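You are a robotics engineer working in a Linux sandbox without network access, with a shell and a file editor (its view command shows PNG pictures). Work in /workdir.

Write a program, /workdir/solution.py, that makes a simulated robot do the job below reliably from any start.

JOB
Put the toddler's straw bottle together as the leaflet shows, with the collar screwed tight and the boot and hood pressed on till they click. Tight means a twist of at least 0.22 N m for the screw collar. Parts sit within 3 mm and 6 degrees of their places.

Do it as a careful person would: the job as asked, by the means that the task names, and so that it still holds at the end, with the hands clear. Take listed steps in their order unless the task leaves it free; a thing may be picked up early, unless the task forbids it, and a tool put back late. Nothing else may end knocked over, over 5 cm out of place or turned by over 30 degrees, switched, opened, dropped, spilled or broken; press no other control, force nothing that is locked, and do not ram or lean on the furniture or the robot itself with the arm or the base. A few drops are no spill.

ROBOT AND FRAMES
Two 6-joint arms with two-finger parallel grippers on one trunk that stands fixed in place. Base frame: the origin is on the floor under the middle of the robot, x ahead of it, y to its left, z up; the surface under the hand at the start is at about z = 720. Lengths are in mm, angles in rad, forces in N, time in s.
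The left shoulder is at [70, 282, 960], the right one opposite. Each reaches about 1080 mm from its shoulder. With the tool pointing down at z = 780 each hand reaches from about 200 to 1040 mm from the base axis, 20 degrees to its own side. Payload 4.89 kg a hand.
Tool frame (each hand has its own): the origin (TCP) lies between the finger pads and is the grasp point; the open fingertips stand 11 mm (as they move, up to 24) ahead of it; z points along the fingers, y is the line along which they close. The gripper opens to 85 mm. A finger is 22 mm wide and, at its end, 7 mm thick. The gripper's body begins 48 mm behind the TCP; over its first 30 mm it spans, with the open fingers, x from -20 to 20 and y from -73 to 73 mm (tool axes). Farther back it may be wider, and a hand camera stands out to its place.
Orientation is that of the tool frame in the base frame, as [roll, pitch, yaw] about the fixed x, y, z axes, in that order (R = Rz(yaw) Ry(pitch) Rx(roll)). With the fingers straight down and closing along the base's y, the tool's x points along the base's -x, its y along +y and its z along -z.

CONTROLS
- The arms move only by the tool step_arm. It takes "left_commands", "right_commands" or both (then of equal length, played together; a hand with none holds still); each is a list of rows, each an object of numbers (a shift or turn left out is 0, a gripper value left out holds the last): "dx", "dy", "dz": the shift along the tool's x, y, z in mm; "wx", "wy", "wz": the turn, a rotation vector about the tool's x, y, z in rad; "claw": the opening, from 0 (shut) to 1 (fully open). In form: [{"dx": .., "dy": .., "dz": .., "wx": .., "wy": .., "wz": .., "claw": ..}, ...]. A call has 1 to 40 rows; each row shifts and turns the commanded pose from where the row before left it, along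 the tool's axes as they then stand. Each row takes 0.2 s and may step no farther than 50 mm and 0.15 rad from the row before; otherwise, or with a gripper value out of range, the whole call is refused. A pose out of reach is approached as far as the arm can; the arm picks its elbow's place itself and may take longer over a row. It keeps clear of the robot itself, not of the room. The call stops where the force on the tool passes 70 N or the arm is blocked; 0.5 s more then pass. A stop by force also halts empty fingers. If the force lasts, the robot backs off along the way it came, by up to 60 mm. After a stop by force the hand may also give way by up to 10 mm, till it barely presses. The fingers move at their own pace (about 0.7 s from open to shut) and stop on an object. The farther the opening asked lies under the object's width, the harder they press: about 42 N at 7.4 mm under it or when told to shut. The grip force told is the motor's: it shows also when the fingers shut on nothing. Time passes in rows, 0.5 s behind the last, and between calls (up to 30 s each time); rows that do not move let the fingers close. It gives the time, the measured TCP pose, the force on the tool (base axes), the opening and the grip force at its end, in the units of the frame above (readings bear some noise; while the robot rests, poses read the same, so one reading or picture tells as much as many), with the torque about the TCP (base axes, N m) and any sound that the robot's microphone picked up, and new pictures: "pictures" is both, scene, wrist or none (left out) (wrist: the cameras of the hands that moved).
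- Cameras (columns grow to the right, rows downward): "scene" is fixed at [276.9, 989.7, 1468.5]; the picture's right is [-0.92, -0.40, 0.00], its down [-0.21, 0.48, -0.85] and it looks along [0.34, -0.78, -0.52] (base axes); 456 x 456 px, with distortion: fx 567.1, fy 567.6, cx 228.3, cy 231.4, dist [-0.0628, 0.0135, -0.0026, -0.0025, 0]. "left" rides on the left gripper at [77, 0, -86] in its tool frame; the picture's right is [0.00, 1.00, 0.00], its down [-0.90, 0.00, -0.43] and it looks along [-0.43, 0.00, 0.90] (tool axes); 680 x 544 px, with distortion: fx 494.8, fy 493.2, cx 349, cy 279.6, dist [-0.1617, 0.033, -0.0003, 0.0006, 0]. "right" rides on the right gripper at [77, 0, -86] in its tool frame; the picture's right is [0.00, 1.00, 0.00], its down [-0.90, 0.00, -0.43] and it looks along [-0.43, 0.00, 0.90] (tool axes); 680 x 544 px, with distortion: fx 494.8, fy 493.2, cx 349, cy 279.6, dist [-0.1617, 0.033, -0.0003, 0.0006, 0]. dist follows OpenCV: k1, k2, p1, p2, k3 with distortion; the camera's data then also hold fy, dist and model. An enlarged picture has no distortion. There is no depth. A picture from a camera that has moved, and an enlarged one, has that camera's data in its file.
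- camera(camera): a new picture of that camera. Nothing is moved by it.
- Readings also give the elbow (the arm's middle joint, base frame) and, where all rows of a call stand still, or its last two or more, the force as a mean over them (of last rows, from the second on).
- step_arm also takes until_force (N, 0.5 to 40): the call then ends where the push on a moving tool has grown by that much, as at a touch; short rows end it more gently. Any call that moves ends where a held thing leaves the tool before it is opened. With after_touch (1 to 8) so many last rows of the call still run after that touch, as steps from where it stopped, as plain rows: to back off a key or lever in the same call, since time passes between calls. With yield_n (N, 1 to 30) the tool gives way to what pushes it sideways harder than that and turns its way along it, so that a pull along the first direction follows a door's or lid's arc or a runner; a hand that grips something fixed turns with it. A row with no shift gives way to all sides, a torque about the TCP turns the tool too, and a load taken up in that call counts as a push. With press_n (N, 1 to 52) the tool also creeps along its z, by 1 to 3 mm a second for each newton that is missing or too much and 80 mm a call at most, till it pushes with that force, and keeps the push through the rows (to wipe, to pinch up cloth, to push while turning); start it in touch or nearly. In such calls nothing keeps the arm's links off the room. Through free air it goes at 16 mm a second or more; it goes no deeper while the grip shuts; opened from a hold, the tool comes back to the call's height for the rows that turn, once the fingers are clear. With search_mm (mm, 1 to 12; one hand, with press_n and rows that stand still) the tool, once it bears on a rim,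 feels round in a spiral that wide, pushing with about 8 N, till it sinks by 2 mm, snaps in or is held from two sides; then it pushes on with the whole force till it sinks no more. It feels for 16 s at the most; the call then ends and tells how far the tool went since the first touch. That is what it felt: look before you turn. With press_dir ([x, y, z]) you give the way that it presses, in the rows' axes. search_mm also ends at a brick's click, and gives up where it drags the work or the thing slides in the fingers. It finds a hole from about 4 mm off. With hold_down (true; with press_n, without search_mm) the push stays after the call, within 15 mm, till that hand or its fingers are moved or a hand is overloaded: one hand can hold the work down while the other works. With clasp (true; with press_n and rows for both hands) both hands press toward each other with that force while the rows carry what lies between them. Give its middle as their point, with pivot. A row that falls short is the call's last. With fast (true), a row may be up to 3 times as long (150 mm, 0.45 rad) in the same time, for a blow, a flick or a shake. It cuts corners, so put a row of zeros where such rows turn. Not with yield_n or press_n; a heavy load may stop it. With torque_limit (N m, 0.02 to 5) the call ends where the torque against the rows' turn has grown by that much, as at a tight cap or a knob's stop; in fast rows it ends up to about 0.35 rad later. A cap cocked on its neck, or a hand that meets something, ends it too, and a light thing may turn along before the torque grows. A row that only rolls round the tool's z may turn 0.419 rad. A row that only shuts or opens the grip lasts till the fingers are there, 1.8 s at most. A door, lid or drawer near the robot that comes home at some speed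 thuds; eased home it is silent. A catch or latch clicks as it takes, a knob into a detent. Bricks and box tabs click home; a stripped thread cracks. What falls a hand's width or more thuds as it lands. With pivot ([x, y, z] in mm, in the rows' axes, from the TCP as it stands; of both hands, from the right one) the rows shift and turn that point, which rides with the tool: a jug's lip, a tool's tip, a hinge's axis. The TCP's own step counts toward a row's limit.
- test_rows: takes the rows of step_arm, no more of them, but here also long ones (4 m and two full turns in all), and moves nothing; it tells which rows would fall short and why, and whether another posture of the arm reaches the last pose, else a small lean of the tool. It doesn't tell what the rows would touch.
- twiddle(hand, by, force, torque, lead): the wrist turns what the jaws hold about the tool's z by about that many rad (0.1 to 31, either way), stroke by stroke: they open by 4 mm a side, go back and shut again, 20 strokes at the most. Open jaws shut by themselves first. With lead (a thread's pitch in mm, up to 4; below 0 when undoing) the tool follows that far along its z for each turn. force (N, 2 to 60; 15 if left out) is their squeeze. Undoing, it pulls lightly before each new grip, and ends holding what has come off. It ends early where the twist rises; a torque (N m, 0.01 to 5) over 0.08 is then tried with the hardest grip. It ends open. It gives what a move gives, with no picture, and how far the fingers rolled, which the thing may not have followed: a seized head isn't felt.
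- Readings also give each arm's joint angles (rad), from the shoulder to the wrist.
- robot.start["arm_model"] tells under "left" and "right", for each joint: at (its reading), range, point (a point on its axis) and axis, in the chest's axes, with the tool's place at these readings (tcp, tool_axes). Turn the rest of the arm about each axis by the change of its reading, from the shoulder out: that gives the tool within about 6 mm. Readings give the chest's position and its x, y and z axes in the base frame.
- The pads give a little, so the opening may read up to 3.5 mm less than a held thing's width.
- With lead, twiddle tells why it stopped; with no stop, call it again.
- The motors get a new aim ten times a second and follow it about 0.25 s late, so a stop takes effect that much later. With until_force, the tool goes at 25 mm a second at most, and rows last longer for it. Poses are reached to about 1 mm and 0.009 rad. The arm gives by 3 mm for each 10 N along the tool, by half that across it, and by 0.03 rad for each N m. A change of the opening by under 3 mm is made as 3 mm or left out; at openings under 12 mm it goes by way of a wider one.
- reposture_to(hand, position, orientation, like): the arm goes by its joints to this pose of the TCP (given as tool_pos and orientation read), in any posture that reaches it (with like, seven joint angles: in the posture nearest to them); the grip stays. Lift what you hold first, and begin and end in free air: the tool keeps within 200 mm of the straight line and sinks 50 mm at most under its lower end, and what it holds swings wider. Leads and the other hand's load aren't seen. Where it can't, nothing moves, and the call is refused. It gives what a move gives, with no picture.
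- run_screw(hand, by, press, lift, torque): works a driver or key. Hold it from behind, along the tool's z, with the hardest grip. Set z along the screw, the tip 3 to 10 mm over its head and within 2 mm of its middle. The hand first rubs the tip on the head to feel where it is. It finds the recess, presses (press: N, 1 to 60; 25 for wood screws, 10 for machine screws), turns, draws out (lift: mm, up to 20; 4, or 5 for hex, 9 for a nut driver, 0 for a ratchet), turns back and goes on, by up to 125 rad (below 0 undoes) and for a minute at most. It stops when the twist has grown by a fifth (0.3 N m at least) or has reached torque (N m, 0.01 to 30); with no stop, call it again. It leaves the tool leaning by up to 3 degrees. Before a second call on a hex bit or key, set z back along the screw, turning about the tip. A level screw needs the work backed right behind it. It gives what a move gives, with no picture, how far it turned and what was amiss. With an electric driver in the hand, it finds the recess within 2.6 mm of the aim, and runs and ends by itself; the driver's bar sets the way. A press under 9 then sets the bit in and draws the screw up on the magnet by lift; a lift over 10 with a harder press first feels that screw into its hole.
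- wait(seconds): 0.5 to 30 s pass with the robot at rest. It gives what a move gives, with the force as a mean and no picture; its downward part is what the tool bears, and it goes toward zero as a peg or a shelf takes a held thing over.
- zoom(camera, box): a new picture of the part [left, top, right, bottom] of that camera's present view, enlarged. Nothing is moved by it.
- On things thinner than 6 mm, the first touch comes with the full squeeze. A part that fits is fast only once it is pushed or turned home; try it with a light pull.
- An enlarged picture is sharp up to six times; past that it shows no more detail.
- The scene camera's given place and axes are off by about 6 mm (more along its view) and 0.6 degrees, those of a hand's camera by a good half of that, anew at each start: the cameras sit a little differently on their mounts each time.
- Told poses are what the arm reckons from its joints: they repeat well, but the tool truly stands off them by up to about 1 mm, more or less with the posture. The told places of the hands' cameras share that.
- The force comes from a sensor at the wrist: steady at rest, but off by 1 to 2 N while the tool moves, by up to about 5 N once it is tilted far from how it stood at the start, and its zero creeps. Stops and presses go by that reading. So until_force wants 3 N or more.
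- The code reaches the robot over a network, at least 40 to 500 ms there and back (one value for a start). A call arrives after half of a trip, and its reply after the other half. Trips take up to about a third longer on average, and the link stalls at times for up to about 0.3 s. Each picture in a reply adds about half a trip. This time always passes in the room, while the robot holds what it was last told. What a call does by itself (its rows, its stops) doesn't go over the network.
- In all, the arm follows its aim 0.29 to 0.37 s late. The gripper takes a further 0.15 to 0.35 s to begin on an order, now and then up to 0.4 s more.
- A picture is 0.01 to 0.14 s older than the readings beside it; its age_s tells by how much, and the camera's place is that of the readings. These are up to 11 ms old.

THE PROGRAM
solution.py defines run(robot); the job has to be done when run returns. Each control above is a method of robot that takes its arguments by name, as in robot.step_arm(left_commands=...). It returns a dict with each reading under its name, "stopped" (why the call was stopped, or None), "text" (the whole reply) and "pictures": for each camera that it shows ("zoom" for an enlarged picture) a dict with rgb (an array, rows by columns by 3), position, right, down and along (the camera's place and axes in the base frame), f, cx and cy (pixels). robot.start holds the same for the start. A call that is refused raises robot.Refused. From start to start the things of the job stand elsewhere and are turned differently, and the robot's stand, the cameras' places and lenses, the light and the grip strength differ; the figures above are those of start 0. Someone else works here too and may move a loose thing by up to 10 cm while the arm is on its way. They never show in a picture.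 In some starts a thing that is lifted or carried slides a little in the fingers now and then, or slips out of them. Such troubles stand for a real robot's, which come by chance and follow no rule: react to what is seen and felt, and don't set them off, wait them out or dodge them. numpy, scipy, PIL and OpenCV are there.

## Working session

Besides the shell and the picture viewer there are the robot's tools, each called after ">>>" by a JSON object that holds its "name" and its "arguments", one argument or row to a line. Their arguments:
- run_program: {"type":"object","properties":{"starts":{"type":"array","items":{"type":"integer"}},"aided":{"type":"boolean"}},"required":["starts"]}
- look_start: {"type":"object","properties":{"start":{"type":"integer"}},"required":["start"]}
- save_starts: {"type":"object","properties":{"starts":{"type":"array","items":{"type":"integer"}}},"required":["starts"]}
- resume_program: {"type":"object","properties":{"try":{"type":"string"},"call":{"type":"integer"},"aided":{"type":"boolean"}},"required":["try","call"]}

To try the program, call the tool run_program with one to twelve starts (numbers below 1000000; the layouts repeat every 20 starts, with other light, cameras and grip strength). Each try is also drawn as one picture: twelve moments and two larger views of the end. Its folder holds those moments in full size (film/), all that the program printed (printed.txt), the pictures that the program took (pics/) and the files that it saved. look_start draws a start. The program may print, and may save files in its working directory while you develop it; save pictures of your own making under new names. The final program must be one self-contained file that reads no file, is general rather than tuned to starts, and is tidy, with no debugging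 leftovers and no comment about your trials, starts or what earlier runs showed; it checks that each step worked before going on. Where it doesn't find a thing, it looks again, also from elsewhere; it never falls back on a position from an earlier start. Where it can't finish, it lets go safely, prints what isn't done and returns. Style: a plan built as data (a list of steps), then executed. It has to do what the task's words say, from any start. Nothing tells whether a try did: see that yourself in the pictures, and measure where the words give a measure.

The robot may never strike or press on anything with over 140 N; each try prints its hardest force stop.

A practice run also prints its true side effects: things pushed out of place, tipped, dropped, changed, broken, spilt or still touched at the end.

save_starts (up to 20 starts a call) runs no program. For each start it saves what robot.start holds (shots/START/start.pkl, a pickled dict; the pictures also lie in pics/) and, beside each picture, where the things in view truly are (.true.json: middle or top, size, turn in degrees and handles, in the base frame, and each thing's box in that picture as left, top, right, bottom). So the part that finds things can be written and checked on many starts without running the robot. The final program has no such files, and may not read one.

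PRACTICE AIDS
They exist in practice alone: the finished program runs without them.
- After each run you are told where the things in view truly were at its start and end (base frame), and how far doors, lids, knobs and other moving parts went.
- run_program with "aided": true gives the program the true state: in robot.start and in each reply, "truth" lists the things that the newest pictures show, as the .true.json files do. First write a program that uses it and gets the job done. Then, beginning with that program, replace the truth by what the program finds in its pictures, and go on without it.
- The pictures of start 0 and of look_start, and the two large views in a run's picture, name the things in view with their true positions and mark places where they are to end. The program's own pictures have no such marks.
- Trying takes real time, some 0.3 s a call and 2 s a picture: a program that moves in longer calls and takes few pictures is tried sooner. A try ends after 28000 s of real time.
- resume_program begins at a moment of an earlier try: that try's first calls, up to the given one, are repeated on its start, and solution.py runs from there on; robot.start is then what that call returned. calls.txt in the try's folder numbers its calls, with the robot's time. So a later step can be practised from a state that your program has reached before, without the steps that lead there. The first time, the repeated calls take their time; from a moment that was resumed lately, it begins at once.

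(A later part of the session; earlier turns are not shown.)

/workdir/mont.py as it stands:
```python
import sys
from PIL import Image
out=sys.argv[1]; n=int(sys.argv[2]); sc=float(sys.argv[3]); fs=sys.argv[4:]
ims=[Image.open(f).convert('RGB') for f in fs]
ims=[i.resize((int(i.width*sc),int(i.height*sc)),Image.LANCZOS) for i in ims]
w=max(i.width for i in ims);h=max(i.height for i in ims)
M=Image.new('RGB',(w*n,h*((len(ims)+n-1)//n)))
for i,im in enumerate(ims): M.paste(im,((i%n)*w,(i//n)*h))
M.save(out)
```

```bash
cd /workdir; python mont.py /tmp/m.png 3 0.65 runs/013_start0/dbg_00[0-46].jpg runs/013_start0/dbg_00{0,1,2,4,6,8}_*.jpg 2>/dev/null || python mont.py /tmp/m.png 3 0.65 runs/013_start0/dbg_00{0,1,2,4,6,8}_*.jpg; cat runs/013_start0/printed.txt | head -30; grep -h -o '"[^"]*left the tool[^"]*"\|stopped[^}]*left the tool[^}]*' -r runs/*/printed.txt runs/*/calls.txt | head -3
```

```text
  t176.6 l {} 0.8235294117647058 p[ 450.2  379.2 1001.8] F[ 0.7 -0.6  0.7] M[0.08, 0.1, -0.02] w70.7 g0.0  
see ring [708.83 211.81 732.55] d [ 0.83 -0.19  0.55] axis [-0.48  0.66] sup 0.99
  t184.6 l {} 0.18823529411764706 p[707.4 213.2 810.6] F[-0.4 -0.9  0.7] M[0.12, -0.06, 0.01] w16.4 g0.1  
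  t190.3 l {'until_force': 3}  p[686.9 209.6 755.9] F[-0.3 -0.7  1.3] M[0.09, -0.01, 0.0] w16.4 g0.1 stopped in row 8 (left hand): the force on the tool changed by as much as was asked; the c 
  t192.2 l {} 0.0 p[686.9 209.6 756. ] F[-0.1 -0.5  0.9] M[0.05, 0.03, -0.01] w6.5 g40.9  
expected [ -0.29 -22.04  23.35]
held ring [709.63 211.96 769.04] d [0.81 0.15 0.49] axis [-35.63  -3.13] sup 1.0
   held [  0.43 -22.77  22.7 ] [-3.36 35.48] tool-aim [ 0.01  0.77 -0.16]
target bottle [654.72  78.08 725.83] d [0.27 0.11 0.83] axis [-0.97  1.23] sup 0.82
held ring [654.33  78.58 864.73] d [-0.26  0.33 -1.1 ] axis [ 3.77 -1.79] sup 1.0
   held [  0.42 -22.76  22.71] [-5.18 33.91] tool-aim [-0.2   0.25 -1.03]
near bottle [654.51  78.05 725.83] d [-0.2  -0.02  0.  ] axis [-1.05  1.36] sup 0.92
err [ 0.26 -0.34 -6.9 ] axis [ 3.76 -1.81]
held ring [655.26  78.94 858.39] d [ 0.43  1.03 -0.52] axis [ 4.49 -3.13] sup 0.99
   held [  0.42 -22.76  22.73] [-3.79 32.64] tool-aim [ 0.46  0.97 -0.45]
left [-0.67 -0.7  -0.57]
  t208.0 l {'until_force': 3}  p[634.3  84.2 879.4] F[-0.4 -0.5  1.9] M[0.09, -0.03, -0.01] w6.5 g41.4 stopped in row 4 (left hand): the force on the tool changed by as much as was asked; the c 
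foot over target foot 129.5650167115158 seat 128
  t210.2 l {} 0.16470588235294117 p[634.2  84.2 880.7] F[-1.1 -0.1  3.8] M[0.03, 0.0, -0.02] w13.5 g0.0  
  t214.9 l {} 0.8235294117647058 p[634.1  84.1 939.5] F[ 0.5 -0.5  0.4] M[0.07, 0.08, -0.02] w70.5 g0.1  
see ring [654.64  77.87 835.24] d [ 0.03 -0.34 -1.59] axis [-13.09 -32.84] sup 0.72
  t226.8 r {} 0.7129411764705883 p[659.5 -78.6 960.4] F[ 0.  -0.8  0.4] M[0.12, -0.01, 0.0] w61.1 g0.0  
see disc [659.67 -79.39 724.45] d [-0.33 -0.39  0.45] axis [0.33 0.42] sup 0.98
  t231.2 r {} 0.32941176470588235 p[659.7 -78.7 824.6] F[ 0.  -0.4  0.2] M[0.07, 0.0, 0.02] w28.1 g0.0  
  t234.5 r {'until_force': 6}  p[660.2 -79.2 765.5] F[-0.4 -0.6  0.4] M[0.08, -0.08, 0.0] w28.1 g0.0  
  t236.8 r {} 0.1411764705882353 p[660.2 -79.2 765.5] F[-0.5 -0.3  0.4] M[0.06, -0.09, 0.0] w16.1 g19.8  
expected [ 0.01 -0.02 40.47] [-0.  0. -1.]
held disc [659.07 -79.49 754.44] d [-0.6  -0.1  -0.01] axis [1.24 2.1 ] sup 0.98
   held [ 0.81 -0.36 39.93] [-5.86  1.78] tool-aim [ 0.02  0.26 -0.54]
target bottle [654.31  78.56 725.71] d [-0.41  0.49 -0.12] axis [-0.62  0.61] sup 0.86
stopped in row 2 (left hand): the held thing left the tool; the commanded pose is now the  
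stopped in row 1 (left hand): the held thing left the tool; the commanded pose is now the  {'heard': 'pop'
```

View /tmp/m.png

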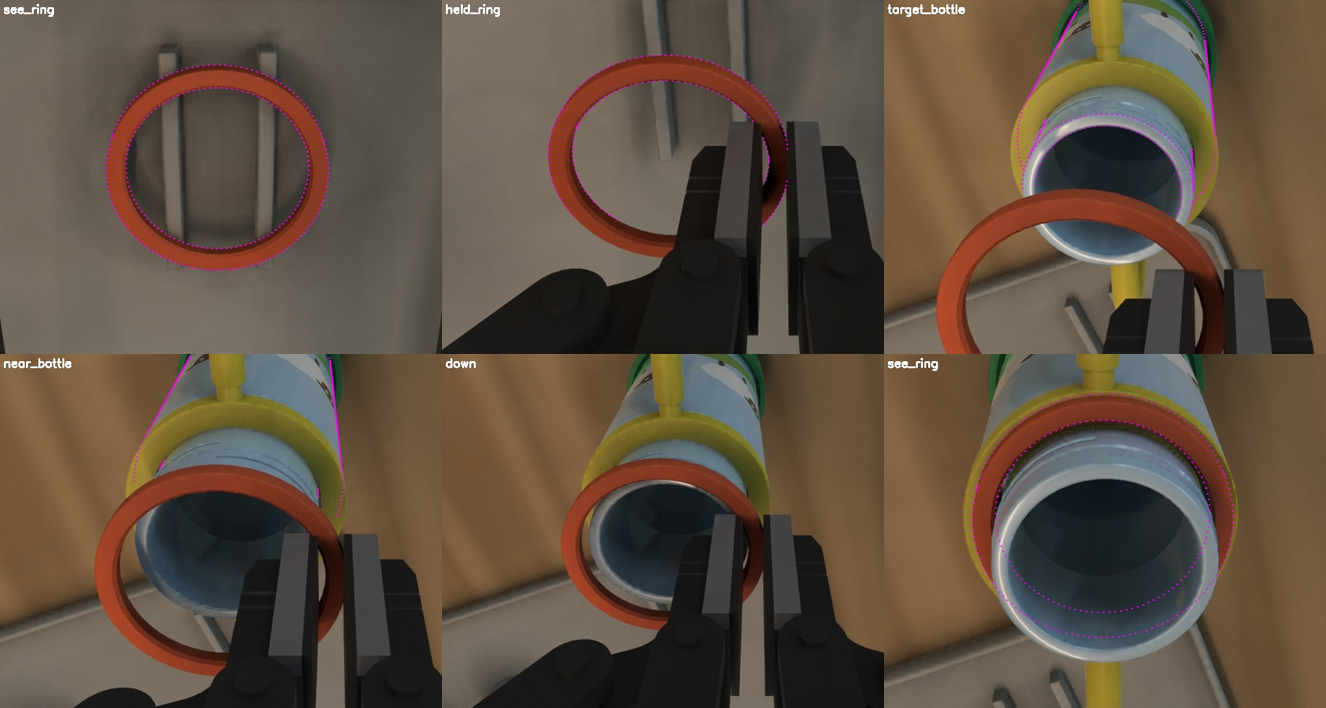

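```bash
cd /workdir; grep -A14 "stroke 4\|stroke 3" runs/016_start0/printed.txt | cut -c1-200 | head -50; grep -n "held\|bottle" runs/009_start0/printed.txt | cut -c1-170 | head -20; ls runs/00[6-9]_start0/*.jpg | head -40
```

```text
stroke 3 total 11.99 [('bottle bo', [655.0, 80.0, 733.0], 164.0), ('handle ri', [655.0, 80.0, 803.0], -105.0), ('toddler b', [655.0, 80.0, 790.0], -101.0), ('screw col', [655.0, 80.0, 856.0], 26.0)]
  t468.9 r {} 0.7294117647058823 p[654.6  79.6 868.9] F[-0.1  0.  -0.4] M[0.01, -0.04, -0.01] w61.9 g0.1  
see collar [654.81  79.56 839.94] d [ 0.16 -0.03 -2.  ] axis [-1.63  2.75] sup 0.78
  t477.9 r {} 0.35294117647058826 p[654.5  79.7 868.2] F[-0.5  0.  -0.2] M[0.11, -0.1, -0.01] w51.5 g41.5  
  t479.9 r {'press_n': 5, 'torque_limit': 0.1}  p[654.6  79.7 867.8] F[-0.4 -0.5  1.4] M[0.15, 0.14, -0.13] w51.5 g41.4 stopped in row 6 (right hand): the torque grew by the amount asked; the commande
stroke 4 total 12.44 [('bottle bo', [655.0, 79.0, 733.0], 164.0), ('handle ri', [655.0, 80.0, 803.0], -104.0), ('toddler b', [655.0, 79.0, 790.0], -100.0), ('screw col', [655.0, 79.0, 855.0], 1.0)]
1.037 [0.0, 0.01, 0.18] [ 0.1 -0.3  0.6] [0.09, 0.05, 0.06] None None
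 [('bottle bo', [655.0, 79.0, 733.0], 164.0), ('handle ri', [655.0, 80.0, 803.0], -105.0), ('toddler b', [655.0, 79.0, 790.0], -101.0), ('screw col', [655.0, 79.0, 855.0], 0.0)]
1.004 [0.06, -0.04, 0.15] [-0.4 -0.9  0. ] [0.06, 0.06, 0.07] None None
0.978 [0.05, -0.05, 0.2] [-0.1 -0.4 -0.1] [0.12, 0.11, 0.07] None None
0.948 [0.05, -0.04, 0.21] [-0.2 -0.4 -0.1] [0.04, 0.07, 0.0] None None
0.918 [-0.01, 0.03, 0.23] [ 0.1 -0.2 -0.1] [0.08, 0.04, 0.0] None None
 [('bottle bo', [655.0, 79.0, 733.0], 164.0), ('handle ri', [655.0, 79.0, 803.0], -105.0), ('toddler b', [655.0, 79.0, 790.0], -101.0), ('screw col', [655.0, 79.0, 855.0], -7.0)]
0.889 [0.04, 0.07, 0.29] [ 0.1 -0.5 -0.2] [0.04, -0.08, -0.08] None None
0.861 [0.09, 0.0, 0.32] [ 0.  -0.5 -0.2] [0.05, 0.05, -0.1] None None
0.831 [0.07, -0.09, 0.45] [-0.2 -0.7 -0.3] [0.11, 0.14, -0.21] None None
0.806 [0.0, -0.25, 0.47] [-0.6 -0.3  0. ] [0.14, 0.25, -0.27] None None
 [('bottle bo', [655.0, 79.0, 733.0], 163.0), ('handle ri', [655.0, 79.0, 803.0], -105.0), ('toddler b', [655.0, 79.0, 790.0], -101.0), ('screw col', [655.0, 79.0, 855.0], -13.0)]
0.777 [0.07, -0.04, 0.49] [ 0.  -0.5  0. ] [0.03, 0.03, -0.35] None None
0.745 [0.07, -0.07, 0.5] [-0.1 -0.6  0.1] [0.06, 0.07, -0.33] None None
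4:see bottle [699.62 306.11 725.47] d [-0.38 -0.89  1.47] axis [-0.72 -0.54] sup 0.94
9:held bottle [699.59 306.09 754.3 ] d [-0.03 -0.02 -1.18] axis [-0.38  0.32] sup 0.91
10:   held [  0.56  -0.72 131.09] [-3.47  2.5 ] tool-aim [ 0.12  0.48 -0.15]
12:held bottle [654.03  79.62 756.83] d [0.63 0.82 0.1 ] axis [-1.83 -3.64] sup 0.94
13:   held [  0.66  -0.72 131.21] [-5.31  2.4 ] tool-aim [0.26 0.41 0.22]
16:held bottle [653.8   78.68 748.03] d [ 1.05  0.77 -0.28] axis [-1.92 -4.25] sup 0.95
17:   held [  0.67  -0.68 131.24] [-5.73  2.03] tool-aim [ 0.55  0.33 -0.25]
26:see bottle [654.04  78.29 726.68] d [ 0.65 -0.53  0.95] axis [-2.57  0.96] sup 0.9
33:held handles [830.25 257.84 861.84] d [0.45 0.07 0.43] axis [1.93 0.39] sup 0.93
34:   held [ 0.43 -0.43 19.03] [-3.84  8.12] tool-aim [0.19 0.37 0.68]
35:target bottle [654.47  78.35 725.66] d [ 0.43  0.06 -1.02] axis [0.4  1.97] sup 0.88
36:held handles [653.87  79.03 865.74] d [-0.66  0.41  0.08] axis [-6.18  1.45] sup 0.97
37:   held [ 0.38 -0.4  19.03] [-6.03 12.47] tool-aim [-0.7   0.32  0.08]
38:near bottle [654.36  78.33 725.65] d [-0.11 -0.02 -0.01] axis [0.39 2.23] sup 1.0
40:held handles [655.14  78.75 857.84] d [-0.04  0.6   0.36] axis [-5.74  1.42] sup 0.97
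41:   held [ 0.38 -0.39 19.03] [-6.15 12.1 ] tool-aim [-0.08  0.56  0.36]
52:held ring [705.77 210.54 758.76] d [-2.8  -1.28 -4.03] axis [16.53 -6.73] sup 0.19
53:   held [  2.19 -18.86  29.74] [  2.68 -15.69] tool-aim [-0.49  0.43 -0.69]
54:target bottle [654.45  77.97 726.18] d [-0.02 -0.38  0.52] axis [-0.86  1.24] sup 0.82
55:held ring [650.88  78.01 862.93] d [-3.45 -0.13 -3.25] axis [17.54 -5.93] sup 0.43
runs/006_start0/dbg_000_see_bottle.jpg
runs/006_start0/dbg_001_held_bottle.jpg
runs/006_start0/dbg_002_target_boot.jpg
runs/006_start0/dbg_003_held_bottle.jpg
runs/006_start0/dbg_004_near_boot.jpg
runs/006_start0/dbg_005_held_bottle.jpg
runs/006_start0/dbg_006_see_bottle.jpg
runs/006_start0/dbg_007_see_handles.jpg
runs/006_start0/dbg_008_held_handles.jpg
runs/006_start0/dbg_009_target_bottle.jpg
runs/006_start0/dbg_010_held_handles.jpg
runs/006_start0/dbg_011_near_bottle.jpg
runs/006_start0/dbg_012_held_handles.jpg
runs/006_start0/dbg_013_see_handles.jpg
runs/006_start0/dbg_014_see_ring.jpg
runs/006_start0/dbg_015_held_ring.jpg
runs/006_start0/dbg_016_target_bottle.jpg
runs/006_start0/dbg_017_held_ring.jpg
runs/006_start0/dbg_018_near_bottle.jpg
runs/006_start0/dbg_019_held_ring.jpg
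runs/006_start0/dbg_020_see_ring.jpg
runs/007_start0/dbg_000_see_ring.jpg
runs/007_start0/dbg_001_w49_ring.jpg
runs/007_start0/dbg_002_up49_ring.jpg
runs/007_start0/dbg_003_w46_ring.jpg
runs/007_start0/dbg_004_up46_ring.jpg
runs/007_start0/dbg_005_w43_ring.jpg
runs/007_start0/dbg_006_up43_ring.jpg
runs/007_start0/dbg_007_w35_ring.jpg
runs/007_start0/dbg_008_up35_ring.jpg
runs/007_start0/dbg_009_w55_ring.jpg
runs/007_start0/dbg_010_up55_ring.jpg
runs/007_start0/dbg_011_w47.5_ring.jpg
runs/007_start0/dbg_012_up47.5_ring.jpg
runs/008_start0/dbg_000_see_ring.jpg
runs/008_start0/dbg_001_w47.5_ring.jpg
runs/008_start0/dbg_002_up47.5_ring.jpg
runs/008_start0/dbg_003_see_ring.jpg
runs/008_start0/dbg_004_w45_ring.jpg
runs/008_start0/dbg_005_up45_ring.jpg
```

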